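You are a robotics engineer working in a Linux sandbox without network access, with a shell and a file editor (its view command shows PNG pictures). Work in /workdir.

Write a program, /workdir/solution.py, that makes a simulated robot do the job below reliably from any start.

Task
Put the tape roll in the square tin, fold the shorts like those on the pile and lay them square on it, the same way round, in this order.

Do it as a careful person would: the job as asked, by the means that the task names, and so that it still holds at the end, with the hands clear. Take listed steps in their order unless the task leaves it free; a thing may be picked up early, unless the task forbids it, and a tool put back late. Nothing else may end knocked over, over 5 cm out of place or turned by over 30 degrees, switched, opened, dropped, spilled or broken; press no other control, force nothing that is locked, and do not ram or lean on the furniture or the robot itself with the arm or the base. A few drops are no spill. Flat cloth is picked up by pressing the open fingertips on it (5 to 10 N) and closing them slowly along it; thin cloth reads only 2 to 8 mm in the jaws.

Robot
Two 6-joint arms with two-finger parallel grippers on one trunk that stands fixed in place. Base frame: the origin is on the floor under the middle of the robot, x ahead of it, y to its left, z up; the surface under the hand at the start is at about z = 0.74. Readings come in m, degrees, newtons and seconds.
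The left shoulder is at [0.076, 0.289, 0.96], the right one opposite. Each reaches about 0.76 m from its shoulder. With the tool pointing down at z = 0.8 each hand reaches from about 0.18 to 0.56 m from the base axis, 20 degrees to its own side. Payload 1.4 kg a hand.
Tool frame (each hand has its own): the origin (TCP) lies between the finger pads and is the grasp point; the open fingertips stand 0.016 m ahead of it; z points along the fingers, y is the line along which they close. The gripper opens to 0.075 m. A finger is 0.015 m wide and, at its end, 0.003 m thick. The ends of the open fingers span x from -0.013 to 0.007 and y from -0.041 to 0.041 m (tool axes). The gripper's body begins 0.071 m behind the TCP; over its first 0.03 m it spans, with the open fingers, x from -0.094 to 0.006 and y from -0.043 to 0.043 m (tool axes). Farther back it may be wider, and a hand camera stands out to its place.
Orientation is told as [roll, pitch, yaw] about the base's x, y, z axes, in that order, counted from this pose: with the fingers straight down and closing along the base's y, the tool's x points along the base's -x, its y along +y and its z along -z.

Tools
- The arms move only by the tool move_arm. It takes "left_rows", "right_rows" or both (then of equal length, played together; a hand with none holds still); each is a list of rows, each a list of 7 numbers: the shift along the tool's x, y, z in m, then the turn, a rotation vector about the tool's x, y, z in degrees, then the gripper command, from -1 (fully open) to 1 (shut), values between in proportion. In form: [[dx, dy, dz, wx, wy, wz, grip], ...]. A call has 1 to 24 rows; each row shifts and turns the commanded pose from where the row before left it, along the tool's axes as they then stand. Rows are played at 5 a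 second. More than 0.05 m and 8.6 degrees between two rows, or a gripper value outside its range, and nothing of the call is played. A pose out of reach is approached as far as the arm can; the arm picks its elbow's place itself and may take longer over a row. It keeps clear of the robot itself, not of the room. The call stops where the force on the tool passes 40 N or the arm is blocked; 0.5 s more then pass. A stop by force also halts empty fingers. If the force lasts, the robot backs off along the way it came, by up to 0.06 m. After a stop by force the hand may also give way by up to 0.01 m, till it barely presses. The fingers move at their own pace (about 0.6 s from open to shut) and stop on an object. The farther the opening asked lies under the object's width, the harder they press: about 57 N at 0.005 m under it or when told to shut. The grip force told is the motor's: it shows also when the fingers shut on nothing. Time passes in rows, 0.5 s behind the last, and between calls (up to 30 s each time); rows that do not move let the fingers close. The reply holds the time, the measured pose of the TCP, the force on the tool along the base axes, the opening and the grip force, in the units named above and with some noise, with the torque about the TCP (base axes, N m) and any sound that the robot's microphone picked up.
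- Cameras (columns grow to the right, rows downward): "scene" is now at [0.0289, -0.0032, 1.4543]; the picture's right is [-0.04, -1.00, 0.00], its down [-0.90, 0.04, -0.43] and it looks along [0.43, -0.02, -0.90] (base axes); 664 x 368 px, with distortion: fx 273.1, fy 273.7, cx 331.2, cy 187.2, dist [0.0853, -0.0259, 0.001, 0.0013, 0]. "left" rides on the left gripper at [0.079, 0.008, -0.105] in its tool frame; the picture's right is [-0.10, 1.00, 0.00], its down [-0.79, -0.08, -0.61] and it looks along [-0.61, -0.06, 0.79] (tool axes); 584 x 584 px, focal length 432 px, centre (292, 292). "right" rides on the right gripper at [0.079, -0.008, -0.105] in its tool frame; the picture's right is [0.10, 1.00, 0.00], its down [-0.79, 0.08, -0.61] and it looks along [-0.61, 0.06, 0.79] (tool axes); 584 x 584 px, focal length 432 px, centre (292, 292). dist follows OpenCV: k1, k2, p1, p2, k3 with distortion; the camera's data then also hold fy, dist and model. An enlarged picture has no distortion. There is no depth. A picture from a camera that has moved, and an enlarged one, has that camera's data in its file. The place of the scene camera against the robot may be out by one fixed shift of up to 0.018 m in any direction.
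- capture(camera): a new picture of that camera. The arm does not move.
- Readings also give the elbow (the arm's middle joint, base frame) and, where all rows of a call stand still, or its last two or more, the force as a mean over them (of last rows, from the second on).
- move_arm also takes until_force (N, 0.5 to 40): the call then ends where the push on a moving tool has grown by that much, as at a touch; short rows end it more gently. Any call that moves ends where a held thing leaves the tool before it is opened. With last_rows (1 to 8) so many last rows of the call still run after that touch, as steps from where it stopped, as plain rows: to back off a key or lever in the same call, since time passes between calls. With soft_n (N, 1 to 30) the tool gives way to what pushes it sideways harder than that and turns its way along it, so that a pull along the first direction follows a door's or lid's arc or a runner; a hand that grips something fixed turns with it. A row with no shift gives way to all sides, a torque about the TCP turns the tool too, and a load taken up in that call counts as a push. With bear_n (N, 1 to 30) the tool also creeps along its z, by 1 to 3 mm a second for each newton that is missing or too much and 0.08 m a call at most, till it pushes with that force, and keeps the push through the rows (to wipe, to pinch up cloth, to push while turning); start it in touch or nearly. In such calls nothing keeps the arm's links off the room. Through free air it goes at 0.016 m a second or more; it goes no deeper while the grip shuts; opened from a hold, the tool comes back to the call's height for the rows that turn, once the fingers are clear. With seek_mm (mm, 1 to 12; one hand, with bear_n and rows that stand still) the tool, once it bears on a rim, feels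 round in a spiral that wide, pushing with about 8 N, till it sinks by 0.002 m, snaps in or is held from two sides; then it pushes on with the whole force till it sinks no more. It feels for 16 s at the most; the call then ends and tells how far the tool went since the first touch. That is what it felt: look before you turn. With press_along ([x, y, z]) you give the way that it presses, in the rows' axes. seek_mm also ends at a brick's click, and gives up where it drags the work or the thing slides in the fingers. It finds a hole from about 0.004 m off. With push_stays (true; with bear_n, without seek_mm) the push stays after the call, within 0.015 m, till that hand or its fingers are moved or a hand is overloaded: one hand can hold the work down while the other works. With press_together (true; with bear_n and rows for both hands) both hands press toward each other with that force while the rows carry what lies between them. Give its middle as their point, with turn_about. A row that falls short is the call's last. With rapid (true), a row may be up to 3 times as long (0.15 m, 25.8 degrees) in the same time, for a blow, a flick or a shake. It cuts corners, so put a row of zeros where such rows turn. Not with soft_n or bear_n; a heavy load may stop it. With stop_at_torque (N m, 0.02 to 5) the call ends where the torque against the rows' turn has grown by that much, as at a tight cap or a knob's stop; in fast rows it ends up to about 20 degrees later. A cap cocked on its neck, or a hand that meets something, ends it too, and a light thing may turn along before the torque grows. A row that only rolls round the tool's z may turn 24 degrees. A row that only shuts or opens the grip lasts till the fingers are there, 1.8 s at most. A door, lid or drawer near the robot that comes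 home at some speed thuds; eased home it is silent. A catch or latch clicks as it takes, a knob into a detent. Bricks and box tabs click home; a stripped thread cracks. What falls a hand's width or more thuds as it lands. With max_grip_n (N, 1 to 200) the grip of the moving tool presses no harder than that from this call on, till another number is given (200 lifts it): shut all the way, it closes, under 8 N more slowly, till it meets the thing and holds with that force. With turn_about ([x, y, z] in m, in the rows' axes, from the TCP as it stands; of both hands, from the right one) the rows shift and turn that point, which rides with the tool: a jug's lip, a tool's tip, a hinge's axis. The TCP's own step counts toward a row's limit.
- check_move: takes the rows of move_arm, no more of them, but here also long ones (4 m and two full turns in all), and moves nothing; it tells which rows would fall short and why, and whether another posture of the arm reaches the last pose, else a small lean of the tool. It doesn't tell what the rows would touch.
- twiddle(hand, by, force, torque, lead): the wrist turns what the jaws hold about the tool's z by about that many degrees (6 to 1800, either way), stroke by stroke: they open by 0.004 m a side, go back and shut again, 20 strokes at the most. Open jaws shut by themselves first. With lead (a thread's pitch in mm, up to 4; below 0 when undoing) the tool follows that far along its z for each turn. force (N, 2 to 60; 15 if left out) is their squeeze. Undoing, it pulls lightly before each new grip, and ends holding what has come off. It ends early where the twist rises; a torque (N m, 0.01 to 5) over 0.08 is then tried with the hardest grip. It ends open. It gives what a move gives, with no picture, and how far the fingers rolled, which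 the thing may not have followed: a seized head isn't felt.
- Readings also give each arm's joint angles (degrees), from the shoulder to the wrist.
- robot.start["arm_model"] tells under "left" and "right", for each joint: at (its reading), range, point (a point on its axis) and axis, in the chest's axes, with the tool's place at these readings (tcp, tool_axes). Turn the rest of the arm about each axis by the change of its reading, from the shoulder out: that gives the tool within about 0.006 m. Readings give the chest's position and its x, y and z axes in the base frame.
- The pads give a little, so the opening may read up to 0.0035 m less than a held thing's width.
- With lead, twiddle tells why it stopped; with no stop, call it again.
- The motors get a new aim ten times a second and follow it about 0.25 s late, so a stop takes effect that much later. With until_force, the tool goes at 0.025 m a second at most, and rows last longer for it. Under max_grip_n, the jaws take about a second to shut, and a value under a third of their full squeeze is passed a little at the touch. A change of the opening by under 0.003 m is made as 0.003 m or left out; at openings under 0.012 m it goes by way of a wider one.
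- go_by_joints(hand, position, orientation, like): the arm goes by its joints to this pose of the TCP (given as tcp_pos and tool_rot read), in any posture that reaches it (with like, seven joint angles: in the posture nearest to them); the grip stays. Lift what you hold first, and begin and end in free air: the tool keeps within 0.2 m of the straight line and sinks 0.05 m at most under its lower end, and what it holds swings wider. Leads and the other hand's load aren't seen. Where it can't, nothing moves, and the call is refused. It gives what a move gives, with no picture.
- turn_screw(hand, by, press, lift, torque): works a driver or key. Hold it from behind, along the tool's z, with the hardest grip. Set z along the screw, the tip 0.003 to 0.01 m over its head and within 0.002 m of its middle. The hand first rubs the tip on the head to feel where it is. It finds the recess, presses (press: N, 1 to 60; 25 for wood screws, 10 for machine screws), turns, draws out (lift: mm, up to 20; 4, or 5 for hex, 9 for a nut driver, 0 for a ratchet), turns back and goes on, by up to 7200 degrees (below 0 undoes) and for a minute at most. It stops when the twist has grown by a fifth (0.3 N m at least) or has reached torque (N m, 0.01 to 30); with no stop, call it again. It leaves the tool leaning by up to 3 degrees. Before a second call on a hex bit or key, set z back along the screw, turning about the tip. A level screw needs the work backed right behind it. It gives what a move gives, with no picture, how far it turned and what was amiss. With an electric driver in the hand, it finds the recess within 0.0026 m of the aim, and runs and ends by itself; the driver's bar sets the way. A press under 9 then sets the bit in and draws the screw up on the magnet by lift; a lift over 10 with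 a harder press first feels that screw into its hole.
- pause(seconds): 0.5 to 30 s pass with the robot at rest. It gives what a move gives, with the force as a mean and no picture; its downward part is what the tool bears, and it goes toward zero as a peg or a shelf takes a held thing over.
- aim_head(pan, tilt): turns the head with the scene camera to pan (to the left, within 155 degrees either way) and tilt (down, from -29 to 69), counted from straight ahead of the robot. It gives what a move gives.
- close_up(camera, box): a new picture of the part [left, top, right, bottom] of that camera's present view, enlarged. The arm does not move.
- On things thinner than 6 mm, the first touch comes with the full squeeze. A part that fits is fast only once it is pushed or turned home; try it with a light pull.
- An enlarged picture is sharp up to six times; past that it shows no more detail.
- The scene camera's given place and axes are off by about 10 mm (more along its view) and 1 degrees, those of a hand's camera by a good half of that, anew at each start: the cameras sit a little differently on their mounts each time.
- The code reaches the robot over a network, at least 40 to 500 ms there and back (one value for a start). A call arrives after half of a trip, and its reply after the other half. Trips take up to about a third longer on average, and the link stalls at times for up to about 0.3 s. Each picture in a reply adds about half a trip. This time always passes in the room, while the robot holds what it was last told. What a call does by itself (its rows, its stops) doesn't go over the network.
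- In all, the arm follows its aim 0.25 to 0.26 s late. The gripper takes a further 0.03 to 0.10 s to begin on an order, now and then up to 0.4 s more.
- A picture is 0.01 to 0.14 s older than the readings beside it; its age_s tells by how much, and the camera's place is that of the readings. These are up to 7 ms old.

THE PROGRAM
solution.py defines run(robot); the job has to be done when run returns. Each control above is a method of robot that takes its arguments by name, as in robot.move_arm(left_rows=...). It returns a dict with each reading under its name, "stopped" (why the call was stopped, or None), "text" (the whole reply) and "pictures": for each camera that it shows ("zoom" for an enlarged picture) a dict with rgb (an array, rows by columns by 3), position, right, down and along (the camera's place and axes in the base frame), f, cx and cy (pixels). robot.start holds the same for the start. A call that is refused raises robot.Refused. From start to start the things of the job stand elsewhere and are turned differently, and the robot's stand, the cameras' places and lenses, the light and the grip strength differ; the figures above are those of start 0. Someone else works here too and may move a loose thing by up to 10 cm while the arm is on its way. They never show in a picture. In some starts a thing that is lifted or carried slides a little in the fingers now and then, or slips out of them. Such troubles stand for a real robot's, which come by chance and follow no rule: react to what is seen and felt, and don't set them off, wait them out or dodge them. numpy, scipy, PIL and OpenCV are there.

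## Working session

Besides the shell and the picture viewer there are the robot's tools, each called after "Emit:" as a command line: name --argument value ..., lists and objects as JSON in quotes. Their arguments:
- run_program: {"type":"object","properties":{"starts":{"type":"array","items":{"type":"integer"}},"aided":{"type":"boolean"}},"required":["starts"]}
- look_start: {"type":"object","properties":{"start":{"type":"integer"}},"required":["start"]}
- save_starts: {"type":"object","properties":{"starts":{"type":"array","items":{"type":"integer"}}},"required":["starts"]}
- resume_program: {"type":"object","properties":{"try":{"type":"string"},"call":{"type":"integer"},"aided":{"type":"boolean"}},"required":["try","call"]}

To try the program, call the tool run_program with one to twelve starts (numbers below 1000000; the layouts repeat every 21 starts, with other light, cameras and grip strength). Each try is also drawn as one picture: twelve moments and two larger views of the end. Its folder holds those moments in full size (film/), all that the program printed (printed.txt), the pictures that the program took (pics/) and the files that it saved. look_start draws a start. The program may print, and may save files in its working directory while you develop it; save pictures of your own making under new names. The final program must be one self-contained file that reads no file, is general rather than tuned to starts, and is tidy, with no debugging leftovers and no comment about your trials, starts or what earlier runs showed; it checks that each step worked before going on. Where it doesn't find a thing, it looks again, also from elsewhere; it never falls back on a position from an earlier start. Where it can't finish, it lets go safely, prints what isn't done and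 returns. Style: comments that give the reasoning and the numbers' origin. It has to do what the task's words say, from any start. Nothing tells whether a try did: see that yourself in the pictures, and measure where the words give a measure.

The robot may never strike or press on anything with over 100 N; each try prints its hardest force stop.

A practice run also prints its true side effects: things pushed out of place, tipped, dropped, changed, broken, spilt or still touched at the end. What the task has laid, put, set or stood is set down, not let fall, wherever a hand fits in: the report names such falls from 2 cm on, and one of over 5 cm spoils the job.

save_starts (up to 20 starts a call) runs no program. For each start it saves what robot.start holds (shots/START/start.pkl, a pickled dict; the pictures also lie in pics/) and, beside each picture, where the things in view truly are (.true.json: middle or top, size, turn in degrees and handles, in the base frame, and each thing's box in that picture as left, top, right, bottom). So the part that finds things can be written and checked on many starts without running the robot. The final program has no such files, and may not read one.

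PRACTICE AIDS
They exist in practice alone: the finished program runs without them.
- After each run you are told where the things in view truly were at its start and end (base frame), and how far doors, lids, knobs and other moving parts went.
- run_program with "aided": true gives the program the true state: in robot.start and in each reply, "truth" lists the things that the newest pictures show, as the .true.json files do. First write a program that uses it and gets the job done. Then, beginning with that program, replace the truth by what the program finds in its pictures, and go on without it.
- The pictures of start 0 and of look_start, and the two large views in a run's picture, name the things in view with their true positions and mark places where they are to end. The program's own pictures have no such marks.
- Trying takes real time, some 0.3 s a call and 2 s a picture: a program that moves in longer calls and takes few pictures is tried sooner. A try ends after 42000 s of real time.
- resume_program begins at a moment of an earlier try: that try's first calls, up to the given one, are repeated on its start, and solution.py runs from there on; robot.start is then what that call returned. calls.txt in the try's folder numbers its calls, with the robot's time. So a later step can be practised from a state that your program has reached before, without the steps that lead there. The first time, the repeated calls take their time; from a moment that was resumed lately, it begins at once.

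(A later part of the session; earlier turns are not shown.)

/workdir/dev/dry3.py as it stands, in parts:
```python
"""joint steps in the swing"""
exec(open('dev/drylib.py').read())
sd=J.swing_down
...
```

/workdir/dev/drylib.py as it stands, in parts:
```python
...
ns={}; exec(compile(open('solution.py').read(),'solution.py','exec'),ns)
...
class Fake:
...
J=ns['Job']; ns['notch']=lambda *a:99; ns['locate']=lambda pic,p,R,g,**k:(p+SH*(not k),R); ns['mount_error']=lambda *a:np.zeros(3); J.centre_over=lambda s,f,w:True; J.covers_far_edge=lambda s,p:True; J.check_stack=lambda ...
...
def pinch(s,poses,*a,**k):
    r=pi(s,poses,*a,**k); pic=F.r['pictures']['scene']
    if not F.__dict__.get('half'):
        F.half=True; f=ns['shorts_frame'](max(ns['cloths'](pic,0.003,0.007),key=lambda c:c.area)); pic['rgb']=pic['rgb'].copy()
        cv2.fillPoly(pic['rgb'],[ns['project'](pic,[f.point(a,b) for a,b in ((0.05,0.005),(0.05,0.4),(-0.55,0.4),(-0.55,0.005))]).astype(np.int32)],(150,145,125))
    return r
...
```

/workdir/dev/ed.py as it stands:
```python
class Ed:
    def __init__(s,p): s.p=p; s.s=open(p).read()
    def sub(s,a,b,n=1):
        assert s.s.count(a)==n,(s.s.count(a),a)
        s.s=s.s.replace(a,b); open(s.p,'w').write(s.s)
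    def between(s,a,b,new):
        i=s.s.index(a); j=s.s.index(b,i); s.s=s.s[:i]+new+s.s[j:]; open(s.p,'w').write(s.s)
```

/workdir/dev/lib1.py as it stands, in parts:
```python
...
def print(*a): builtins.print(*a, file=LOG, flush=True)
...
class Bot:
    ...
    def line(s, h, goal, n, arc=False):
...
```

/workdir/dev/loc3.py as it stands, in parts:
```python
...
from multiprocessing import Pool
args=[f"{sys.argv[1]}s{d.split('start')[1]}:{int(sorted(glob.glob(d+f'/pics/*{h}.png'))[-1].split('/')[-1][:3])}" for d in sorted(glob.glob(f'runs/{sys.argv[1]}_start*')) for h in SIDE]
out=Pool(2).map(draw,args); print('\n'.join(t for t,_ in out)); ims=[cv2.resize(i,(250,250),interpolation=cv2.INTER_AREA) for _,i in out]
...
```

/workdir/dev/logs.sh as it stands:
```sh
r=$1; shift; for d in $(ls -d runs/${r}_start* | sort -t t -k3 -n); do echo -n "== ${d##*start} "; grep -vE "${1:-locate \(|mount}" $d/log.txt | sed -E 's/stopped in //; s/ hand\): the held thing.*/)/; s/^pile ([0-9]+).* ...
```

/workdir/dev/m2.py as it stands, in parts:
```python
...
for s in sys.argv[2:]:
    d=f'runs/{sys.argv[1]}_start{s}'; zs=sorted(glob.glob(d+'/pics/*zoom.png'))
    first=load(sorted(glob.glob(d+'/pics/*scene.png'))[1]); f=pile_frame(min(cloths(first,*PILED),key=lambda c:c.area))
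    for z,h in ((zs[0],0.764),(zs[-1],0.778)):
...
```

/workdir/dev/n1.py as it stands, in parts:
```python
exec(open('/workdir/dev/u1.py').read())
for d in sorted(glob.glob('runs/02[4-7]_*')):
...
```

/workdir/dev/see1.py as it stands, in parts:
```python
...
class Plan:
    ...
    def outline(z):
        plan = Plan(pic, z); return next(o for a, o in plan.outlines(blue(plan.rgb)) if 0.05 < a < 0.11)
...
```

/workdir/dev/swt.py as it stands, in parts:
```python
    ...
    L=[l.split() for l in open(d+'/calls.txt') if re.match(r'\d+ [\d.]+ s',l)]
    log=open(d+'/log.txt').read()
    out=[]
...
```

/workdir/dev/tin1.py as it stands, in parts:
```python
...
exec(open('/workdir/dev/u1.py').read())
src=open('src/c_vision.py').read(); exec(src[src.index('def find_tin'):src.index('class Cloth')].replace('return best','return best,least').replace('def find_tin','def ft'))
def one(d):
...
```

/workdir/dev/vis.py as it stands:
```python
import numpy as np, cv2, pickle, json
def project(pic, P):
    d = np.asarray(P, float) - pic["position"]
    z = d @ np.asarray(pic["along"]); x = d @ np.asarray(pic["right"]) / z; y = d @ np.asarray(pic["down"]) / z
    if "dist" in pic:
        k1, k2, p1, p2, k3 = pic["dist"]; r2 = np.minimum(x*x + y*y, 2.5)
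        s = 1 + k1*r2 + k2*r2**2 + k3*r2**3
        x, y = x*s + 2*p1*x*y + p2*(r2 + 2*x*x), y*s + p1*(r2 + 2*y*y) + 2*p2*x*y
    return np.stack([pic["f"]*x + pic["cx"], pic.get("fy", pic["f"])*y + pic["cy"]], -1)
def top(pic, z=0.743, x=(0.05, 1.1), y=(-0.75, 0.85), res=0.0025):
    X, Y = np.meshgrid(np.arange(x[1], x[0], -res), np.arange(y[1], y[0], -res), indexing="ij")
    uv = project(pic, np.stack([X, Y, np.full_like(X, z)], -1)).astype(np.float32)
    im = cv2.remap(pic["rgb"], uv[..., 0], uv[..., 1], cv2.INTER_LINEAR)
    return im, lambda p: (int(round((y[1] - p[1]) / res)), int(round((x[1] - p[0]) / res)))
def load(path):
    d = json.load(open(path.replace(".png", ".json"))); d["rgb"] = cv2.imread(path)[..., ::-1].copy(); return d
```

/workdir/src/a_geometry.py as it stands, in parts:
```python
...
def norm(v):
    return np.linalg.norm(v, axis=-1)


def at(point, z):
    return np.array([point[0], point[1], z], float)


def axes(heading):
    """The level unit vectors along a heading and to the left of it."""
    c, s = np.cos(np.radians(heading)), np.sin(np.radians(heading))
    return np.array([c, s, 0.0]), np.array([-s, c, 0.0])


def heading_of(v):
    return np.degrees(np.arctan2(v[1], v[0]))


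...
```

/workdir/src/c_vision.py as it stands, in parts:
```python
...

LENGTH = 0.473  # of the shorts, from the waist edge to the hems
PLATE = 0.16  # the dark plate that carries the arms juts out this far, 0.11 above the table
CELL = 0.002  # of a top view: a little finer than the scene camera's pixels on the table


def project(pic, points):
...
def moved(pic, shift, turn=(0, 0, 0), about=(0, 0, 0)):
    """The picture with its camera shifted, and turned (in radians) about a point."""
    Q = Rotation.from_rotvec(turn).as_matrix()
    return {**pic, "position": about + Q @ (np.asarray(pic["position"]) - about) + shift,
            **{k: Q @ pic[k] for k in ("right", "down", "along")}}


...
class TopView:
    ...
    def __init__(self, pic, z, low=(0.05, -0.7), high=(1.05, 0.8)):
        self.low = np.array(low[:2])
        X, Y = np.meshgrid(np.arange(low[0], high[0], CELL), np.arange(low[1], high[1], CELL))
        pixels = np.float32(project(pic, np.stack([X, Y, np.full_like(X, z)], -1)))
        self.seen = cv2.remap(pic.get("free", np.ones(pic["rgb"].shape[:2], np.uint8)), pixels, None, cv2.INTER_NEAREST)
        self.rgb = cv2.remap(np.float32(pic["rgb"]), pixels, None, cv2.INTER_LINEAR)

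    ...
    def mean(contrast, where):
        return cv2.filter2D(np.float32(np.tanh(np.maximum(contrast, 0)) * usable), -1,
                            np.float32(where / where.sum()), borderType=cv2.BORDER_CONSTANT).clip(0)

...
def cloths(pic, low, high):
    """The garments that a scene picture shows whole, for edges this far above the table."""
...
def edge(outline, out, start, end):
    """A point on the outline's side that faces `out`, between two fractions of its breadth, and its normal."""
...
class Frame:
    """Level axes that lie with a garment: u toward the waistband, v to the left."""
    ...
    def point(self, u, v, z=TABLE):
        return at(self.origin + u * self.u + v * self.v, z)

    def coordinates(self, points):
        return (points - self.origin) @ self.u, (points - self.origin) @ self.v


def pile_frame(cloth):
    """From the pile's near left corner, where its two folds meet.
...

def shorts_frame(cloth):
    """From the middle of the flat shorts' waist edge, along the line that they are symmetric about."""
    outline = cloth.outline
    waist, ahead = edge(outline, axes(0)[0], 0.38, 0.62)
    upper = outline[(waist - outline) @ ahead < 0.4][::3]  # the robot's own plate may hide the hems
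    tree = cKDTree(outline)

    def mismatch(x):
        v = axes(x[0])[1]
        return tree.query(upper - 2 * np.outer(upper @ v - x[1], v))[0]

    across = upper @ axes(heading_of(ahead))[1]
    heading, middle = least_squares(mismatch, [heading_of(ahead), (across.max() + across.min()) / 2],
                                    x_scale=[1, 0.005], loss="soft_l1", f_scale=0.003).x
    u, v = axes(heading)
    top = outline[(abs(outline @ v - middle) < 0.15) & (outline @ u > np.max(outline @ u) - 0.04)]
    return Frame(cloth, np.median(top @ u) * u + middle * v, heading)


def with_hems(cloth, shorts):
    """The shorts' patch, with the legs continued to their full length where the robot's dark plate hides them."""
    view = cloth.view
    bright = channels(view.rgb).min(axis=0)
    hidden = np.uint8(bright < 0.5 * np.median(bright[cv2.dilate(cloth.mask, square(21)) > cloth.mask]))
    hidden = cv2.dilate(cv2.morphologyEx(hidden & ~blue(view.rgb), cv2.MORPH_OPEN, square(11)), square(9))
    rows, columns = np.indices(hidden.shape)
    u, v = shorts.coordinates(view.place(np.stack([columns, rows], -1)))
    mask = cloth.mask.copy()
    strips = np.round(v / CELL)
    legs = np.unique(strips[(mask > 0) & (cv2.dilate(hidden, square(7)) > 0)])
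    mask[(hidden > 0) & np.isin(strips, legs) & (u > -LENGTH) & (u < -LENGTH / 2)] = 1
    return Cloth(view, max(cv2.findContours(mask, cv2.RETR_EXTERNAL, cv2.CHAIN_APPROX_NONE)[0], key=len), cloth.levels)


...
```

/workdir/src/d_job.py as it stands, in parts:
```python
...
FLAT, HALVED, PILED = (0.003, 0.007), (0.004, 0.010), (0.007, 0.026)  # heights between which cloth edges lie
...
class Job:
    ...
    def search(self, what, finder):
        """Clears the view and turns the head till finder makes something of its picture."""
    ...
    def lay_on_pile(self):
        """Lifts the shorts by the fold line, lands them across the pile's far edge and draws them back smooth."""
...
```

```bash
cd /workdir; cat dev/e8.py; ls dev; ls sim* 2>/dev/null; python -c "import mujoco" 
```

```text
def state(tag, a):
    r = G.robot.close_up(camera="scene", box=[150, 50, 450, 270])
    t = [t for t in things(r) if t["name"] == "blue work shorts"][0]; C = np.array(t["own_corners"])
    print(tag, "w", mm([a.width(h) * 10 for h in SIDE]), "top", round(100 * norm(C[0] - C[3]), 1), "low", round(100 * norm(C[1] - C[2]), 1), mm(C[:, 0]))
setup = lambda robot: None
def run(robot):
    G.robot = robot; j = Job(robot); a = j.arms
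    P = {h: a.pose(h) for h in SIDE}; v = at(P["left"][0] - P["right"][0], 0); v /= norm(v); u = np.cross(v, Z)
    now = P; F = {"left": 22, "right": 26}
    for du, dv in ((0.01, 0), (-0.01, 0), (0, 0.012), (0, -0.008), (0, 0)):
        a.play({h: [(*pressing(h, p, R, f), s * OPEN) for f, s in ((5, 0), (10, 0), (10, .2), (10, .4), (10, .6), (10, .8), (10, 1), (10, 1), (0, 1))] + [(p + 0.04 * Z, R, OPEN)] for h, (p, R) in now.items()}, cloth=True)
        state("  flat", a)
        now = {h: (p + du * u - SIDE[h] * dv * v, R) for h, (p, R) in P.items()}
        j.touch_down(now, 0.03 * v - 0.04 * Z, OPEN); j.pinch(now, OPEN, F); state(f"{du} {dv}", a)
areas.py
build.py
calib.py
chain.py
chain2.py
chain3.py
dry.py
dry2.py
dry3.py
drylib.py
e1.py
e2.py
e2b.py
e3.py
e4.py
e5.py
e6.py
e7.py
e8.py
ed.py
gap.py
hook.py
kin.py
layouts.pkl
lib0.py
lib1.py
loc.py
loc2.py
loc3.py
loc4.py
loc5.py
loc6.py
loc7.py
logs.sh
m2.py
mid.py
mont.py
n1.py
opt.py
opt3.py
own.npy
p1.py
p2.py
p3.py
p4.py
p5.py
p5b.py
p6.py
p7.py
par.npy
par1.npy
par2.npy
piles.py
pin.py
q1.py
q2.py
q3.py
q4.py
q5.py
q6.py
r1.py
r2.py
r3.py
see1.py
see2.py
swt.py
t1.py
t2.py
t3.py
t4.py
t5.py
t6.py
tin1.py
tops.py
u1.py
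vis.py
```

```bash
cd /workdir; cat dev/u1.py | head -30; cat > dev/dry4.py <<'E'
"""joint steps in the swing, from a run's own pictures and sightings"""
exec(open('dev/drylib.py').read())
import re
U={}; exec(open('dev/u1.py').read(),U); load=U['load']
sd=J.swing_down
def swing(s,sw):
    ma=F.move_arm
    def m(**k):
        if k.get('rapid'):
            for h in ('left','right'):
                p,R=F.P[h]; qs=[ns['joints'](h,p+ns['tip'](R),R)]
                for r in k[h+'_rows']:
                    p=p+R@r[:3]; R=R@Rot.from_rotvec(r[3:6],degrees=True).as_matrix(); qs.append(ns['joints'](h,p+ns['tip'](R),R))
                print('  ',h[0],*[re.sub(' +',' ',str(np.round(d).astype(int))) for d in np.diff([q[0] for q in qs],axis=0)],[int(q[1]*1000) for q in qs[1:]],[int(np.linalg.norm(r[3:6])) for r in k[h+'_rows']])
        return ma(**k)
    F.move_arm=m; sd(s,sw); F.move_arm=ma
J.swing_down=swing; J.pinch=pi
for d in sorted(glob.glob(f'runs/{sys.argv[1]}_start*')):
    log=open(d+'/log.txt').read(); k=int(log.split()[1]); F=Fake(k)
    L=log.split('\n'); i=next(i for i,l in enumerate(L) if re.match(r'  sight l.* r\(',l)); sh=[np.array(eval(l.split()[1]))/1000 for l in L[:i] if 'locate (' in l][-2:]
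    zoom=sorted(glob.glob(d+'/pics/*zoom.png'))[0]; sc=sorted(glob.glob(d+'/pics/*scene.png')); half=[s for s in sc if s>zoom][0]; flat=[s for s in sc if s<zoom][-2]
    job=J(F); job.shorts=ns['shorts_frame'](max(ns['cloths'](load(flat),0.003,0.007),key=lambda c:c.area)); job.scene_picture=lambda: load(half)
    hp=job.hand_picture
    def pic(h): global SH; SH=sh[h=='right']; return hp(h)
    job.hand_picture=pic; print(d,k); job.lay_on_pile()
E
python dev/dry4.py 029
```

```text
import sys; sys.path.insert(0,'/workdir/dev')
import glob
exec(''.join(open(f).read() for f in sorted(glob.glob('/workdir/src/[a-z]_*.py'))))
from vis import load
import json
CAM={'left':([0.079,0.008,-0.105],[-0.10,1,0],[-0.79,-0.08,-0.61],[-0.61,-0.06,0.79]),'right':([0.079,-0.008,-0.105],[0.10,1,0],[-0.79,0.08,-0.61],[-0.61,0.06,0.79])}
def pose_of(pic,h):
    p,r,d,a=map(np.array,CAM[h]); A=np.column_stack([r,d,a]); U,_,Vt=np.linalg.svd(A); A=U@Vt
    R=np.column_stack([pic['right'],pic['down'],pic['along']])@A.T
    return pic['position']-R@p+tip(R),R
runs/029_start147 0
   l [ 13 18 -19 2 -13 1] [ 7 20 -36 7 -8 0] [ 0 6 12 -9 1 0] [ 0 14 -8 4 0 -1] [448, 505, 491, 501] [0, 9, 9, 9]
   r [ 13 26 -15 -17 -10 10] [ 5 16 -29 11 -5 4] [ 0 10 19 -29 0 0] [ 1 15 -5 3 -3 -4] [340, 427, 375, 390] [2, 0, 0, 10]
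runs/029_start148 1
   l [ 13 20 -21 1 -12 3] [ 9 16 -20 -12 -17 8] [-3 8 0 8 11 -6] [ 1 11 0 -4 -4 -2] [456, 491, 491, 491] [0, 18, 18, 7]
   r [ 8 29 -14 -18 -7 5] [ 3 18 -31 13 -3 1] [ 0 8 23 -31 0 0] [ 0 13 -1 -1 -1 -2] [330, 424, 358, 361] [0, 0, 0, 10]
runs/029_start149 2
   l [ 14 15 -15 -3 -13 5] [ 10 9 -11 -13 -18 10] [-3 10 0 4 11 -8] [ 0 10 1 -1 -4 -6] [474, 491, 491, 490] [0, 16, 16, 9]
   r [ 16 30 -13 -20 -12 8] [ 6 15 -25 7 -5 4] [ 0 12 20 -32 0 0] [ 0 16 -1 -1 -2 -4] [291, 377, 309, 314] [5, 0, 0, 10]
runs/029_start150 3
   l [ 13 17 -19 2 -13 1] [ 9 19 -33 1 -13 1] [-2 6 8 -2 6 -1] [ 2 15 -8 0 -6 3] [456, 505, 496, 505] [0, 12, 12, 8]
   r [ 15 28 -22 -1 -8 1] [ 7 15 -27 7 -6 6] [ 0 8 22 -30 0 0] [ 1 14 -3 2 -4 -5] [351, 430, 368, 378] [10, 0, 0, 10]
runs/029_start152 5
   l [ 9 26 -27 1 -9 3] [ 5 19 -28 -5 -6 5] [-1 6 7 1 3 -4] [ 0 12 -4 1 -2 -4] [439, 491, 482, 487] [0, 14, 14, 10]
   r [-10 35 -8 -27 9 -3] [ -3 17 -26 8 3 -1] [ 0 14 20 -34 0 0] [ 0 18 -1 -7 1 1] [252, 345, 272, 274] [0, 0, 0, 10]
runs/029_start153 6
   l [ 14 11 -11 -1 -14 1] [ 8 14 -26 4 -6 0] [ 1 8 8 -8 -2 1] [ 0 16 -13 5 -1 1] [460, 501, 491, 505] [0, 8, 8, 8]
   r [ 14 24 -25 9 -6 -2] [ 6 21 -45 27 -2 -1] [ 0 3 28 -31 0 0] [ 2 11 4 -8 -10 0] [392, 491, 439, 430] [11, 5, 0, 9]
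runs/029_start155 8
   l [ 12 22 -25 3 -12 1] [ 3 8 -15 2 -3 0] [ 3 13 -25 7 -3 0] [ 0 1 9 -6 0 0] [ 0 5 3 -3 0 0] [ 0 14 -8 3 -1 0] [437, 470, 505, 495, 491, 501] [0, 4, 4, 4, 4, 8]
   r [ 5 29 -33 5 -5 -1] [ 4 6 -14 9 -10 -12] [ 3 11 -22 10 -10 -11] [-3 5 4 -8 9 11] [-2 10 -4 -6 9 11] [ 2 8 0 7 -8 -14] [418, 453, 491, 485, 491, 491] [0, 12, 12, 12, 12, 14]
runs/029_start158 11
   l [ 14 10 -6 -9 -13 8] [ 10 6 -10 -8 -16 11] [-2 10 6 -5 8 -8] [ 1 10 0 0 -4 -9] [475, 491, 481, 482] [0, 11, 11, 10]
   r [ 11 26 -15 -18 -10 10] [ 5 17 -33 13 -4 3] [ 0 8 22 -30 0 0] [ 0 13 -2 2 -2 -4] [358, 447, 390, 397] [0, 0, 0, 10]
runs/029_start160 13
   l [ 13 6 -1 -5 -13 1] [ 11 8 -11 -10 -20 3] [-3 6 8 -1 12 -3] [ 0 10 0 -2 -4 -2] [486, 501, 491, 491] [0, 15, 15, 8]
   r [ 15 22 -22 5 -8 0] [ 7 22 -46 28 -3 -1] [ -1 0 33 -33 0 -1] [ 2 9 9 -11 -9 0] [390, 491, 426, 403] [10, 6, 0, 9]
runs/029_start162 15
   l [ 14 13 -14 0 -14 1] [ 9 16 -28 0 -11 0] [-1 7 8 -3 4 0] [ -1 15 -12 7 2 -1] [457, 501, 491, 505] [0, 11, 11, 9]
   r [ 19 24 -18 0 -10 0] [ 8 16 -33 23 -3 -2] [ 0 10 20 -30 0 0] [ 3 14 3 -11 -10 0] [310, 414, 353, 344] [12, 7, 0, 10]
runs/029_start164 17
   l [ 13 16 -17 0 -13 3] [ 10 13 -17 -10 -19 7] [-3 9 0 5 12 -6] [ 1 11 0 -4 -5 -1] [462, 491, 491, 491] [0, 17, 17, 8]
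   r [ 15 28 -15 -17 -10 8] [ 6 15 -26 8 -5 5] [ 0 10 21 -31 0 0] [ 0 15 -2 0 -3 -5] [315, 400, 334, 340] [5, 0, 0, 10]
runs/029_start165 18
   l [ 13 16 -17 1 -13 1] [ 6 18 -35 9 -4 -1] [ 1 7 12 -11 -4 2] [ -1 15 -12 7 3 -1] [450, 505, 491, 505] [0, 8, 8, 10]
   r [ 14 27 -19 -7 -9 5] [ 6 16 -30 9 -5 5] [ 0 7 23 -30 0 0] [ 1 14 -3 3 -3 -5] [361, 443, 382, 392] [7, 0, 0, 10]
```

```bash
cd /workdir; cat > dev/sc1.py <<'E'
exec(open('/workdir/dev/u1.py').read())
for run in sys.argv[1:]:
  for d in sorted(glob.glob(f'runs/{run}_start*')):
    log=open(d+'/log.txt').read(); k=int(log.split()[1])
    zoom=sorted(glob.glob(d+'/pics/*zoom.png'))[0]; sc=sorted(glob.glob(d+'/pics/*scene.png')); half=[s for s in sc if s>zoom][0]; flat=[s for s in sc if s<zoom][-2]
    c=max(cloths(load(flat),*FLAT),key=lambda c:c.area); f=shorts_frame(c); a,b=f.coordinates(c.outline)
    p=pile_frame(min(cloths(load(flat),*PILED),key=lambda c:c.area)); pa,pb=p.coordinates(p.cloth.outline)
    m=re.search(r'end (.*?) top',log); v={n:(float(x),float(y)) for n,x,y in re.findall(r'(\w+)\(([-\d.]+),([-\d.]+)',m.group(1))} if m else None
    print(d[5:],k,'len R %.3f L %.3f'%(a[(b<-0.2)].min(),a[b>0.2].min()),'crotch %.3f'%a[(abs(b)<0.02)&(a<-0.1)].max(),'hip %.3f'%np.ptp(b[abs(a+0.2)<0.004]),'pile %.3f x %.3f'%(np.median(pa[(abs(pb+0.1)<0.04)&(pa>0.2)]),-pb.min()), v and ('diff %.1f sum %.1f'%(v['WR'][0]-v['HR'][0],v['WR'][0]+v['HR'][0])))
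E
python dev/sc1.py 029 023
```

```text
029_start147 0 len R -0.486 L -0.483 crotch -0.292 hip 0.544 pile 0.265 x 0.296 diff 7.6 sum 45.6
029_start148 1 len R -0.470 L -0.468 crotch -0.283 hip 0.535 pile 0.255 x 0.294 diff 9.5 sum 46.5
029_start149 2 len R -0.464 L -0.462 crotch -0.279 hip 0.528 pile 0.254 x 0.291 diff 10.9 sum 45.1
029_start150 3 len R -0.447 L -0.450 crotch -0.268 hip 0.525 pile 0.241 x 0.275 diff 12.1 sum 45.7
029_start152 5 len R -0.465 L -0.467 crotch -0.279 hip 0.545 pile 0.248 x 0.297 diff 13.5 sum 46.3
029_start153 6 len R -0.453 L -0.454 crotch -0.271 hip 0.529 pile 0.247 x 0.282 diff 18.5 sum 41.9
029_start155 8 len R -0.480 L -0.480 crotch -0.288 hip 0.550 pile 0.258 x 0.297 diff 9.3 sum 36.9
029_start158 11 len R -0.461 L -0.461 crotch -0.278 hip 0.530 pile 0.254 x 0.295 diff 12.7 sum 46.1
029_start160 13 len R -0.466 L -0.458 crotch -0.280 hip 0.533 pile 0.256 x 0.290 diff 2.4 sum 40.4
029_start162 15 len R -0.487 L -0.484 crotch -0.294 hip 0.549 pile 0.264 x 0.292 diff 6.7 sum 46.9
029_start164 17 len R -0.474 L -0.473 crotch -0.285 hip 0.542 pile 0.260 x 0.298 diff 11.2 sum 47.0
029_start165 18 len R -0.465 L -0.465 crotch -0.280 hip 0.534 pile 0.255 x 0.295 diff 12.1 sum 46.1
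023_start147 0 len R -0.486 L -0.483 crotch -0.292 hip 0.544 pile 0.265 x 0.296 diff 2.6 sum 48.8
023_start148 1 len R -0.470 L -0.469 crotch -0.283 hip 0.535 pile 0.254 x 0.294 diff 9.3 sum 27.9
023_start153 6 len R -0.453 L -0.454 crotch -0.271 hip 0.527 pile 0.247 x 0.283 diff 11.3 sum 46.5
023_start154 7 len R -0.464 L -0.465 crotch -0.277 hip 0.536 pile 0.253 x 0.296 diff 9.1 sum 45.3
023_start156 9 len R -0.460 L -0.470 crotch -0.281 hip 0.540 pile 0.257 x 0.290 diff 4.6 sum 49.6
023_start159 12 len R -0.483 L -0.482 crotch -0.291 hip 0.551 pile 0.260 x 0.308 diff 5.4 sum 42.8
023_start160 13 len R -0.466 L -0.458 crotch -0.280 hip 0.533 pile 0.256 x 0.289 diff 3.8 sum 47.0
023_start161 14 len R -0.455 L -0.457 crotch -0.274 hip 0.534 pile 0.246 x 0.282 diff 9.1 sum 47.5
023_start162 15 len R -0.487 L -0.484 crotch -0.294 hip 0.549 pile 0.264 x 0.292 diff 2.8 sum 46.2
023_start163 16 len R -0.457 L -0.456 crotch -0.274 hip 0.531 pile 0.248 x 0.287 diff 7.4 sum 48.6
023_start164 17 len R -0.474 L -0.473 crotch -0.285 hip 0.542 pile 0.261 x 0.298 diff 2.7 sum 46.1
023_start166 19 len R -0.442 L -0.444 crotch -0.264 hip 0.518 pile 0.237 x 0.284 diff 12.8 sum 44.8
```

```bash
cd /workdir; ls shots | wc -l; cat > dev/sc2.py <<'E'
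exec(open('/workdir/dev/u1.py').read())
import pickle
D=[]
seen=set()
for d in sorted(glob.glob('runs/0[12]*_start*')):
    s=int(d.split('start')[1])
    if s in seen: continue
    sc=sorted(glob.glob(d+'/pics/*scene.png'))
    if len(sc)<3 or int(d[5:8])<17 or int(d[5:8]) in (24,25,26,27,28): continue
    pic=load(sc[1]); cs=cloths(pic,*FLAT)
    if len(cs)<2: continue
    c=max(cs,key=lambda c:c.area)
    if c.area<0.2: continue
    seen.add(s); D.append((s,sc[1]))
pickle.dump(D,open('dev/flat.pkl','wb')); print(len(D))
im=np.full((1100,1400,3),255,np.uint8)
for s,fn in D:
    c=max(cloths(load(fn),*FLAT),key=lambda c:c.area); f=shorts_frame(c); a,b=f.coordinates(c.outline)
    a*=0.285/-a[(abs(b)<0.02)&(a<-0.1)].max(); b*=0.54/np.ptp(b[abs(a+0.2)<0.004])
    for x,y in zip(a,b): im[int(60-x*2000),int(700-y*2000)]=0
for v in np.arange(-0.3,0.31,0.05): cv2.line(im,(int(700-v*2000),0),(int(700-v*2000),1100),(255,150,150),1)
for u in np.arange(0,0.51,0.05): cv2.line(im,(0,int(60+u*2000)),(1400,int(60+u*2000)),(255,150,150),1)
cv2.imwrite('m0.png',im)
E
python dev/sc2.py
```

```text
20
60
```

View /workdir/m0.png

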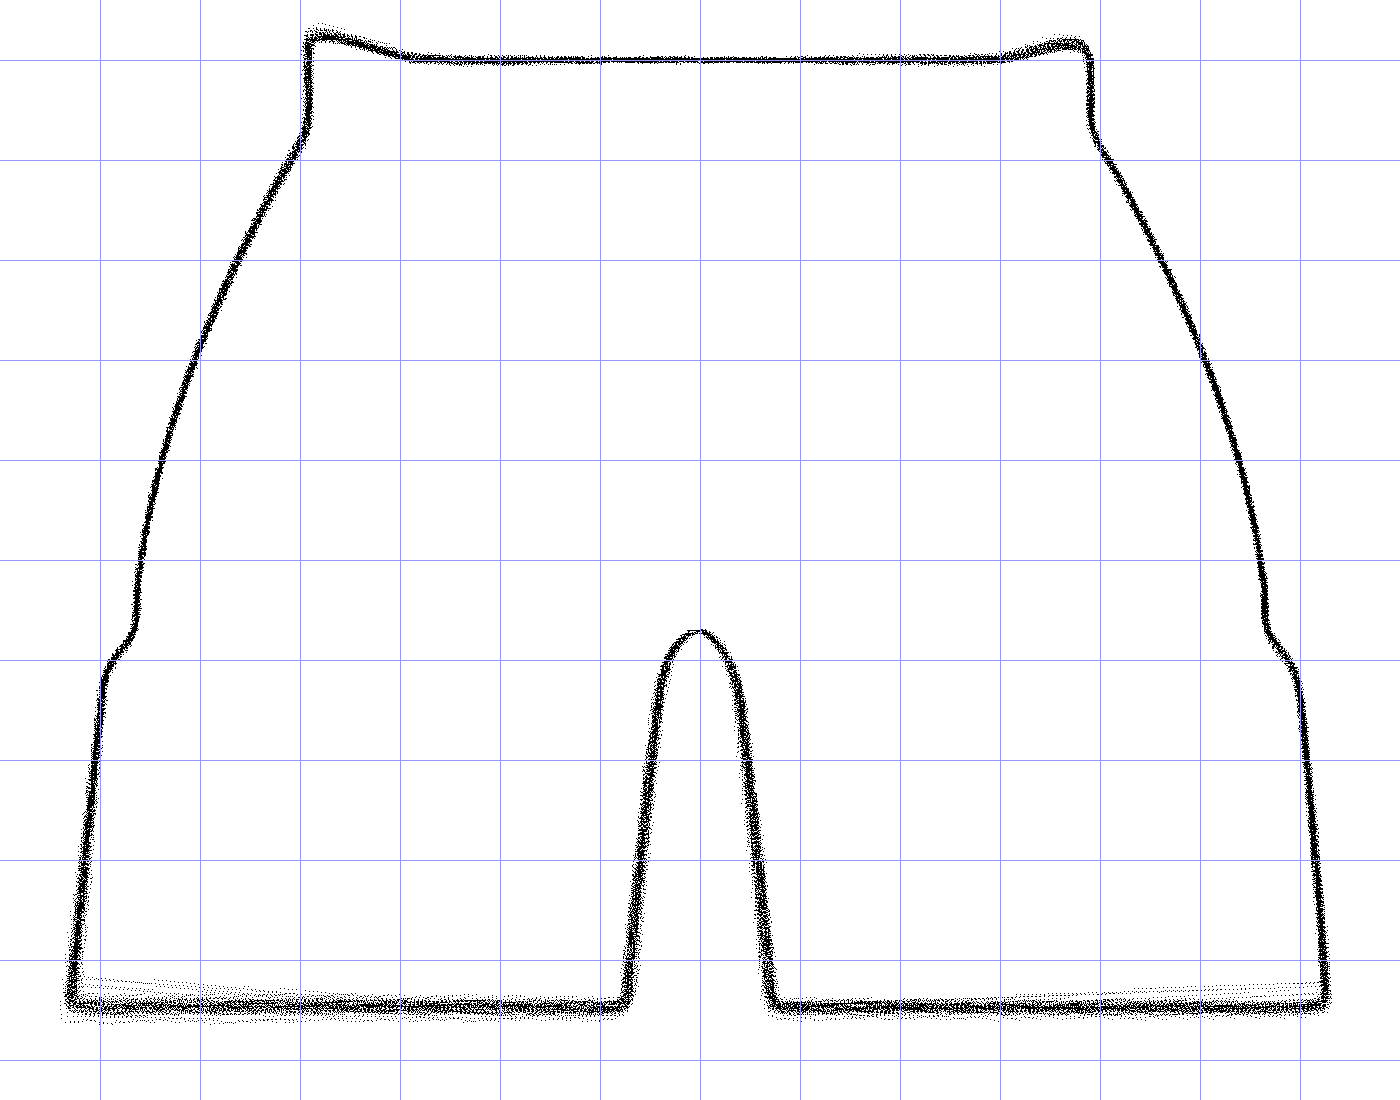

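```bash
cd /workdir; cp -r src old/src_029; cat > /tmp/p1.py <<'E'
exec(open('dev/ed.py').read())
e=Ed('src/c_vision.py')
e.sub('''LENGTH = 0.473  # of the shorts, from the waist edge to the hems
''','''LENGTH = 0.473  # of the shorts, from the waist edge to the hems
# Their cut: one half of the outline, (along, across) from the middle of the waist edge round to the crotch.
PATTERN = np.array([(0, 0), (0, 0.15), (0.009, 0.195), (-0.038, 0.196), (-0.1, 0.232), (-0.18, 0.264), (-0.25, 0.28),
                    (-0.285, 0.283), (-0.307, 0.298), (-LENGTH, 0.314), (-LENGTH, 0.036), (-0.3, 0.017), (-0.283, 0)])
''')
s=open('src/c_vision.py').read(); a=s.index('def shorts_frame'); b=s.index('def with_hems')
s=s[:a]+'''def fit_pattern(cloth):
    """The spread-out shorts' frame, and the rise and turn of the scene camera that give them their true cut.

    Uncorrected, that camera's errors stretch or shrink lengths on the table by some per cent.
    """
    camera = cloth.view.camera
    rays = cloth.outline[::8] + cloth.levels[0] * Z - camera
    corners, sides = PATTERN[:-1], np.diff(PATTERN, axis=0)

    def mismatch(x):
        turned = Rotation.from_rotvec(at(x[4:], 0)).apply(rays)
        points = camera + turned * (rays[:, 2:] - x[3]) / turned[:, 2:]
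        along, across = Frame(cloth, at(x, 0), x[2]).coordinates(points)
        offsets = np.c_[along, abs(across)][:, None] - corners
        feet = np.clip((offsets * sides).sum(-1) / norm(sides) ** 2, 0, 1)[..., None] * sides
        return np.r_[norm(offsets - feet).min(axis=1), 0.1 * x[3:]]

    waist, ahead = edge(cloth.outline, axes(0)[0], 0.38, 0.62)
    x = [*waist[:2], heading_of(ahead), 0, 0, 0]
    for stray in (0.01, 0.002):  # hidden or rumpled parts lie farther off, and count little
        x = least_squares(mismatch, x, x_scale=[1, 1, 100, 1, 1, 1], loss="cauchy", f_scale=stray).x
    return Frame(cloth, at(x, 0), x[2]), x[3], at(x[4:], 0)


'''+s[b:]
s=s.replace("        self.low = np.array(low[:2])\n","        self.low, self.camera = np.array(low[:2]), np.array(pic[\"position\"])\n")
open('src/c_vision.py','w').write(s)
E
python /tmp/p1.py; cat > dev/sc3.py <<'E'
exec(open('/workdir/dev/u1.py').read())
import pickle,time
H=eval(re.search(r'HEMS = (.*)',open('dev/hook.py').read()).group(1)); L=pickle.load(open('dev/layouts.pkl','rb')); R=[]
for s,fn in pickle.load(open('dev/flat.pkl','rb')):
    pic=load(fn); k=s%21; row=[]
    for it in range(2):
        c=max(cloths(pic,*FLAT),key=lambda c:c.area); t=time.time(); f,dz,turn=fit_pattern(c); t=time.time()-t
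        p=pile_frame(min(cloths(pic,*PILED),key=lambda c:c.area)); pa,pb=p.coordinates(p.cloth.outline)
        row+=[dz*1000,*np.degrees(turn[:2])*10,*(1000*(f.point(-LENGTH,0)[:2]-H[k])),*(1000*(p.origin-L[k]['o'])[:2]),10*(p.heading-L[k]['ppsi']),1000*np.median(pa[(abs(pb+0.1)<0.04)&(pa>0.2)]),-1000*pb.min()]
        pic=moved(pic,dz*Z,turn,pic['position'])
    R.append(row)
    if len(R)%6==0: print(s,np.round(row).astype(int),round(t,2))
print('dz tx ty hem pile psi depth width'); print(np.mean(R,0).round(1).reshape(2,-1)); print(np.std(R,0).round(1).reshape(2,-1)); print(abs(R-np.mean(R,0)).max(0).round(1).reshape(2,-1))
E
python dev/sc3.py
```

```text
69 [ -2   5   3  -5   1   3  -5   1 263 299   0   0   0  -5   1  -6   3  -1
 260 293] 0.02
84 [ 11   3  -4  17  -7   3  -7   4 252 289   0   0   0  17  -6  17  -6  -1
 259 295] 0.02
97 [-14   6  -3  -7   4  -1  -6  -2 264 301   0   0   0  -7   4  -5   6  -4
 260 293] 0.02
113 [  6  -5  -2  11  -2   7   9   3 253 293  -1   1   0  11   0  17   4   3
 257 298] 0.03
124 [ -4  -3  -7  -6  -1 -19   6   3 253 299   0   1   0  -5   0  -8   2   6
 258 302] 0.02
136 [  7   0   0  10 -11   7 -13  -7 255 294  -1   1   0  11 -10  12 -14  -8
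 259 297] 0.02
144 [ 11  -3  -3   4   1  -3  13   3 251 288   1  -1   0   5   0  10   6   4
 258 296] 0.02
159 [-14  -5  -2  -8   6   4  18   7 259 308   1   0   1  -8   6  -3  12   8
 257 304] 0.02
166 [ 28   3 -11  13 -12 -39 -19   0 237 284   0   0   0  12 -12   7 -14  -1
 257 301] 0.02
165 [ -1   7  -8   8  -8   1  -9   6 254 295  -1   0  -1   9  -9  13   0   0
 259 295] 0.02
dz tx ty hem pile psi depth width
[[ 5.300e+00 -1.200e+00 -4.000e+00  6.300e+00 -3.100e+00 -2.900e+00
   1.800e+00 -3.000e-01  2.536e+02  2.925e+02]
 [ 3.000e-01 -2.000e-01  2.000e-01  6.100e+00 -3.400e+00  8.100e+00
  -1.200e+00 -1.000e-01  2.586e+02  2.973e+02]]
[[ 9.9  5.2  6.1  9.4  6.4 13.8 11.   6.6  6.1  6.9]
 [ 0.9  0.7  0.5  9.4  6.4  9.3  8.3  6.1  1.6  4. ]]
[[25.2 11.8 16.8 20.1 15.  36.1 26.4 13.4 16.8 17.9]
 [ 2.3  2.1  1.2 19.8 14.6 21.9 19.4 12.   5.   8.2]]
```

```bash
cd /workdir; cat dev/chain3.py dev/opt3.py; bash dev/logs.sh 023 "locate \(|mount|pick|place|withdraw|sight| re |stop|pinch|folded|covers|at [lr]|lifted|^mid" | cut -c1-170
```

```text
import numpy as np
l=0.0205; NW,NL=13,9
def sim(P,par,dt=0.004,lean=70,keep=False,low=False):
    """P (B,n,2) waypoints; par: bending length, drag, friction, omega, bend damping, zeta, sag, normal drag"""
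    P=np.asarray(P,float); c,drag,mu,om,bd,ze,sag,nd=[par[:,i,None] for i in range(8)]
    ts=np.arange(-0.6,0.2*P.shape[1]+0.3,dt); C=P[...,0]+1j*(P[...,1]-sag)
    d0=np.sin(np.radians(lean))-1j*np.cos(np.radians(lean)); hand=C[:,:1].copy(); hv=0*hand
    X=[hand+np.r_[-l*d0,0,np.cumsum(l*np.exp(1j*np.radians(-90+lean*0.55**np.arange(1,n+1))))][None] for n in (NW,NL)]; V=[0*x for x in X]
    k=9.81*c**3/l**4*dt*dt; out=[]; lo=np.ones(len(P))
    for it,t in enumerate(ts):
        u=np.clip(t/0.2,0,C.shape[1]-1.001); i=int(u); hv+=(om**2*(C[:,i:i+1]*(1-u+i)+C[:,i+1:i+2]*(u-i)-hand)-2*ze*om*hv)*dt; hand+=hv*dt
        Q=[]
        for x,v in zip(X,V):
            n=1j*np.gradient(x,axis=1)/l; vn=(v*n.conj()).real
            v=(v-9.81j*dt-nd*dt*vn*abs(vn)*n)*(1-(drag if t>0 else 10)*dt); y=x+bd*v; f=k*(y[:,:-2]+y[:,2:]-2*y[:,1:-1]); f/=1+8*k*(1+bd/dt)
            p=x+v*dt; p[:,1:-1]+=2*f; p[:,:-2]-=f; p[:,2:]-=f; Q.append(p)
        for n in range(8):
            for p in Q:
                for s in (1,2):
                    p[:,:1]=hand-l*d0; p[:,1:2]=hand
                    a,b=p[:,s:-1:2],p[:,s+1::2]; d=b-a; e=d*(1-l/abs(d))*0.75
                    if s==1: e[:,0]*=4/3
                    a+=e; b-=e
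            if n==3:
                w,g=Q; nrm=1j*(w[:,2:NL+2]-w[:,1:NL+1])/l; pen=np.maximum(0,((g[:,2:]-w[:,2:NL+2])*nrm.conj()).real)*nrm/2; g[:,2:]-=pen; w[:,2:NL+2]+=pen
        for j,(p,x) in enumerate(zip(Q,X)):
            pen=np.maximum(0,-p.imag); p+=1j*pen-np.clip((p-x).real,-mu*pen,mu*pen); V[j]=(p-x)/dt
        X=Q; e=X[0][:,-1]; lo=np.where(e.real<0.02,np.minimum(lo,e.imag),lo)
        if keep and it%25==0 and t>=0: out.append([x.copy() for x in X])
    r=np.c_[X[0][:,-1].real,X[1][:,-1].real]
    return out if keep else (r,lo) if low else r
def W(rows,h): P=np.vstack([[0,h],[0,h]+np.cumsum(rows,0)]); P[:,0]-=P[-1,0]; return P
def pad(P): return np.vstack([P[:1]]*(8-len(P))+[P])
DATA=[(W([(.1,0),(.1,0),(0,-.14),(0,-.08)],0.305),(0.155,0.08)),(W([(.1,0),(.1,0),(0,-.07),(0,-.14)],0.305),(0.19,0.085)),(W([(.14,0),(.14,0),(0,-.14),(0,-.08)],0.305),(0.2,0.05)),
 (W([(.1,0),(.06,0),(0,-.03),(0,-.14),(0,-.04)],0.315),(0.10,-0.01)),(W([(-.06,0),(-.06,0),(.06,0),(.06,0),(0,-.03),(0,-.14),(0,-.04)],0.315),(0.175,0.02)),(W([(-.07,0),(-.11,0),(.11,0),(.07,0),(0,-.03),(0,-.14),(0,-.04)],0.315),(0.21,0.03)),
 (np.array([(-.24,.31),(-.11,.25),(-.01,.275),(0,.13),(0,.045)]),(0.07,0.085)),(np.array([(-.06,.31),(-.19,.25),(-.16,.365),(-.07,.25),(0,.22),(0,.075)]),(-0.065,0.01)),(np.array([(-.2,.315),(-.1,.315),(0,.315),(0,.175),(0,.05)]),(0.17,0.07))]
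if __name__=='__main__':
    import sys; rng=np.random.default_rng(int(sys.argv[1])); n=150; lo,hi=np.array([[0.01,0,0.5,10,0,0.3,0,0],[0.04,1.5,3,35,0.04,1.2,0.03,3]]); m=len(DATA); mu=(lo+hi)/2; sd=(hi-lo)/3
    for it in range(18):
        par=np.clip(mu+sd*rng.normal(size=(n,8)),lo,hi)
        r=sim(np.repeat([pad(d[0]) for d in DATA],n,0),np.tile(par,(m,1))).reshape(m,n,2)
        e=np.sqrt(((r-np.array([d[1] for d in DATA])[:,None])**2).mean((0,2))); o=np.argsort(e); mu=par[o[:15]].mean(0); sd=0.6*par[o[:15]].std(0)+0.4*sd
    for i in o[:2]: print(e[i].round(3),par[i].round(3).tolist(),(r[:,i]*100).round().astype(int).tolist())
    np.save(f'/workdir/dev/par{sys.argv[1]}.npy',par[o[:8]])
import sys, numpy as np, time
sys.path.insert(0,'/workdir/dev'); from chain3 import *
par=np.array([[0.039,0.3,2.3,33,0.003,0.7,0.001,0.85],[0.03,0.8,1.0,25,0.008,0.7,0.005,0.5],[0.028,0.5,1.5,20,0.01,0.5,0.0,1.5]])
def show(P):
    r,lo=sim([P]*3,par,low=True); return (r*100).round().astype(int).tolist(),(lo*100).round(1).tolist()
if sys.argv[1]=='x':
    for d in DATA: print(d[1],show(d[0]))
    for P in ([(0,.315),(-.08,.315),(-.2,.315),(-.08,.315),(0,.315),(0,.175),(0,.045)],[(0,.315),(-.08,.315),(-.2,.315),(-.08,.315),(0,.315),(0,.24),(0,.1),(0,.045)],[(-.24,.31),(-.11,.30),(-.005,.33),(0,.185),(0,.045)]): print(P,show(P))
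    sys.exit()
n=int(sys.argv[1]); rng=np.random.default_rng(0); k=0.8
def bend(x): return 2*np.degrees(np.arccos(np.clip((0.5+k*x)/0.516,0,1)))
def decode(P):
    P=P.copy(); P[...,0]=np.clip(P[...,0],-0.22,0); P[...,1]=np.clip(P[...,1],0.045,0.36); P[:,-1,0]=0; P[:,0,1]=np.clip(P[:,0,1],0.3,0.36)
    pen=np.zeros(len(P))
    for i in range(n):
        d=P[:,i+1]-P[:,i]; L=np.linalg.norm(d,axis=1,keepdims=True); d*=np.minimum(1,0.146/np.maximum(L,1e-6)); P[:,i+1]=P[:,i]+d
        hi=np.maximum(P[:,i,0],P[:,i+1,0]); pen+=0.01*np.maximum(0,bend(hi-abs(d[:,0])/2)-bend(hi)-22)
    return P,pen
B=150; mu=np.array([(0,.315),(-.08,.315),(-.2,.315),(-.08,.315),(0,.315),(0,.175),(0,.045)][-n-1:]); sd=np.full((n+1,2),0.035); sd[:,1]=0.025
for it in range(30):
    P,pen=decode(mu+sd*rng.normal(size=(B,n+1,2)))
    r,lo=sim(np.repeat(P,3,0),np.tile(par,(B,1)),low=True); r=r.reshape(B,3,2); pen+=2*np.maximum(0,0.012-lo.reshape(B,3)).mean(1)
    s=(r-[0.267,0.185]); s=(0.7*s.min(2)+0.3*s.mean(2)).mean(1)-pen; o=np.argsort(-s)[:15]
    mu=P[o].mean(0); sd=0.6*P[o].std(0)+0.45*sd
print(s[o[0]].round(3),(P[o[0]]*100).round(1).tolist(),show(P[o[0]]))
== 147 L0
landed (83,-25) (69,43)
end HL(17.0,-29.2,3.4) HR(23.1,-28.3,1.3) WR(25.7,-17.3,3.9) WL(23.9,-16.5,5.6) N(23.7,1.8,4.8) top 0.802 0.32 w (749,749)|
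== 148 L1
landed (154,-61) (43,34)
end HL(21.7,-27.5,3.8) HR(9.3,-15.0,3.4) WR(18.6,-13.5,3.3) WL(22.4,-20.3,5.2) N(24.8,-1.9,6.3) top 0.823 0.3 w (750,750)|
== 153 L6
landed (132,-31) (59,56)
end HL(11.8,-22.6,3.3) HR(17.6,-27.4,3.4) WR(28.9,-17.7,3.0) WL(26.9,-16.4,5.4) N(27.3,0.6,6.0) top 0.816 0.31 w (751,747)|
== 154 L7
landed (165,-62) (65,67)
end HL(16.6,-29.9,3.3) HR(18.1,-29.2,4.1) WR(27.2,-15.5,3.5) WL(24.8,-16.0,4.7) N(24.7,2.8,5.3) top 0.806 0.32 w (747,750)|
== 156 L9
landed (155,-81) (61,42)
end HL(20.1,-29.4,3.4) HR(22.5,-26.8,3.5) WR(27.1,-18.8,3.4) WL(25.4,-20.0,4.3) N(26.5,-1.2,5.7) top 0.804 0.31 w (748,750)|
== 159 L12
landed (84,-52) (54,58)
end HL(16.0,-27.3,3.3) HR(18.7,-28.5,3.4) WR(24.1,-19.0,3.6) WL(23.1,-18.1,5.4) N(23.5,0.0,4.4) top 0.809 0.29 w (749,749)|
== 160 L13
landed (158,-66) (43,46)
end HL(20.4,-28.7,3.1) HR(21.6,-28.0,4.5) WR(25.4,-17.9,3.5) WL(22.2,-20.4,4.8) N(23.5,-1.4,6.3) top 0.805 0.3 w (746,749)|
== 161 L14
landed (164,-84) (43,53)
end HL(17.2,-29.3,3.4) HR(19.2,-29.6,3.7) WR(28.3,-14.8,3.6) WL(25.6,-17.4,4.1) N(24.4,1.6,6.0) top 0.81 0.33 w (750,749)|
== 162 L15
landed (122,-47) (68,64)
end HL(18.6,-30.2,3.2) HR(21.7,-31.3,3.4) WR(24.5,-21.9,3.8) WL(23.9,-19.1,5.3) N(24.8,-2.0,3.9) top 0.804 0.3 w (750,750)|
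== 163 L16| locate None
landed (184,-82) (66,43)
end HL(18.7,-29.7,3.4) HR(20.6,-27.6,3.9) WR(28.0,-17.6,3.4) WL(25.1,-20.3,4.1) N(26.5,-1.1,5.8) top 0.802 0.32 w (750,748)|
== 164 L17
landed (184,-64) (73,63)
end HL(19.5,-29.1,3.4) HR(21.7,-28.4,4.4) WR(24.4,-21.5,3.5) WL(22.2,-22.4,4.8) N(25.6,-3.6,5.3) top 0.802 0.3 w (749,749)|
== 166 L19
landed (152,-47) (48,67)
end HL(13.1,-28.3,3.4) HR(16.0,-29.9,3.5) WR(28.8,-18.4,3.1) WL(26.9,-17.4,5.3) N(26.5,0.6,4.7) top 0.801 0.32 w (746,749)|
```

```bash
cd /workdir; cat > /tmp/c.py <<'E'
import sys, numpy as np
sys.path.insert(0,'/workdir/dev'); from chain3 import *
par=np.array([[0.039,0.3,2.3,33,0.003,0.7,0.001,0.85],[0.03,0.8,1.0,25,0.008,0.7,0.005,0.5],[0.028,0.5,1.5,20,0.01,0.5,0.0,1.5]])
def show(P):
    r,lo=sim([P]*3,par,low=True); return (r*100).round().astype(int).tolist(),(lo*100).round(1).tolist()
for P in ([(-0.22, 0.32), (-0.09, 0.28), (0, 0.32), (0, 0.175), (0, 0.05)],
 [(-0.26, 0.32), (-0.12, 0.28), (0, 0.32), (0, 0.175), (0, 0.05)],
 [(-0.27, 0.31), (-0.13, 0.275), (0, 0.33), (0, 0.185), (0, 0.05)],
 [(-0.22, 0.30), (-0.09, 0.27), (0, 0.31), (0, 0.165), (0, 0.05)],
 [(-0.22, 0.30), (-0.08, 0.27), (0, 0.34), (0, 0.195), (0, 0.05)],
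 [(-0.24, 0.30), (-0.10, 0.27), (0, 0.34), (0, 0.195), (0, 0.05)],
 [(-0.24, 0.31), (-0.10, 0.27), (-0.02, 0.33), (0, 0.19), (0, 0.05)],
 [(-0.1,0.32),(-0.15,0.3),(-0.22, 0.32), (-0.09, 0.28), (0, 0.32), (0, 0.175), (0, 0.05)],
 [(-0.1,0.3),(-0.22, 0.32), (-0.09, 0.28), (0, 0.32), (0, 0.175), (0, 0.05)],
 [(-0.05,0.32),(-0.17,0.3),(-0.22, 0.32), (-0.09, 0.28), (0, 0.32), (0, 0.175), (0, 0.05)],
 ): print(P,show(P))
E
python /tmp/c.py; timeout 500 python dev/opt3.py 4 & timeout 500 python dev/opt3.py 6; wait
```

```text
[(-0.22, 0.32), (-0.09, 0.28), (0, 0.32), (0, 0.175), (0, 0.05)] ([[21, 10], [19, 11], [19, 11]], [4.2, 3.8, 4.4])
[(-0.26, 0.32), (-0.12, 0.28), (0, 0.32), (0, 0.175), (0, 0.05)] ([[21, 11], [21, 11], [21, 11]], [4.4, 3.6, 4.6])
[(-0.27, 0.31), (-0.13, 0.275), (0, 0.33), (0, 0.185), (0, 0.05)] ([[21, 11], [21, 11], [21, 11]], [3.6, 3.2, 3.8])
[(-0.22, 0.3), (-0.09, 0.27), (0, 0.31), (0, 0.165), (0, 0.05)] ([[21, 11], [20, 11], [19, 11]], [2.7, 2.3, 2.8])
[(-0.22, 0.3), (-0.08, 0.27), (0, 0.34), (0, 0.195), (0, 0.05)] ([[6, 13], [5, -1], [17, 11]], [2.8, 2.4, 2.9])
[(-0.24, 0.3), (-0.1, 0.27), (0, 0.34), (0, 0.195), (0, 0.05)] ([[21, 10], [21, 11], [21, 11]], [2.8, 2.4, 2.9])
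[(-0.24, 0.31), (-0.1, 0.27), (-0.02, 0.33), (0, 0.19), (0, 0.05)] ([[6, 11], [20, 10], [21, 10]], [3.4, 3.0, 3.6])
[(-0.1, 0.32), (-0.15, 0.3), (-0.22, 0.32), (-0.09, 0.28), (0, 0.32), (0, 0.175), (0, 0.05)] ([[22, 11], [17, 12], [22, 11]], [4.0, 3.5, 4.0])
[(-0.1, 0.3), (-0.22, 0.32), (-0.09, 0.28), (0, 0.32), (0, 0.175), (0, 0.05)] ([[20, 10], [8, 10], [20, 10]], [3.3, 1.5, 3.3])
[(-0.05, 0.32), (-0.17, 0.3), (-0.22, 0.32), (-0.09, 0.28), (0, 0.32), (0, 0.175), (0, 0.05)] ([[17, 11], [14, 13], [14, 13]], [4.9, 4.1, 5.2])
-0.073 [[-22.0, 31.4], [-8.9, 25.0], [-0.2, 31.5], [0.0, 16.9], [0.0, 4.5]] ([[21, 11], [21, 11], [21, 11]], [1.7, 1.3, 1.9])
-0.054 [[-3.3, 34.4], [-15.2, 26.0], [-19.0, 35.9], [-13.3, 24.5], [-2.4, 29.4], [-0.0, 19.7], [-0.0, 5.1]] ([[22, 13], [23, 13], [23, 13]], [1.5, 1.4, 2.1])
```

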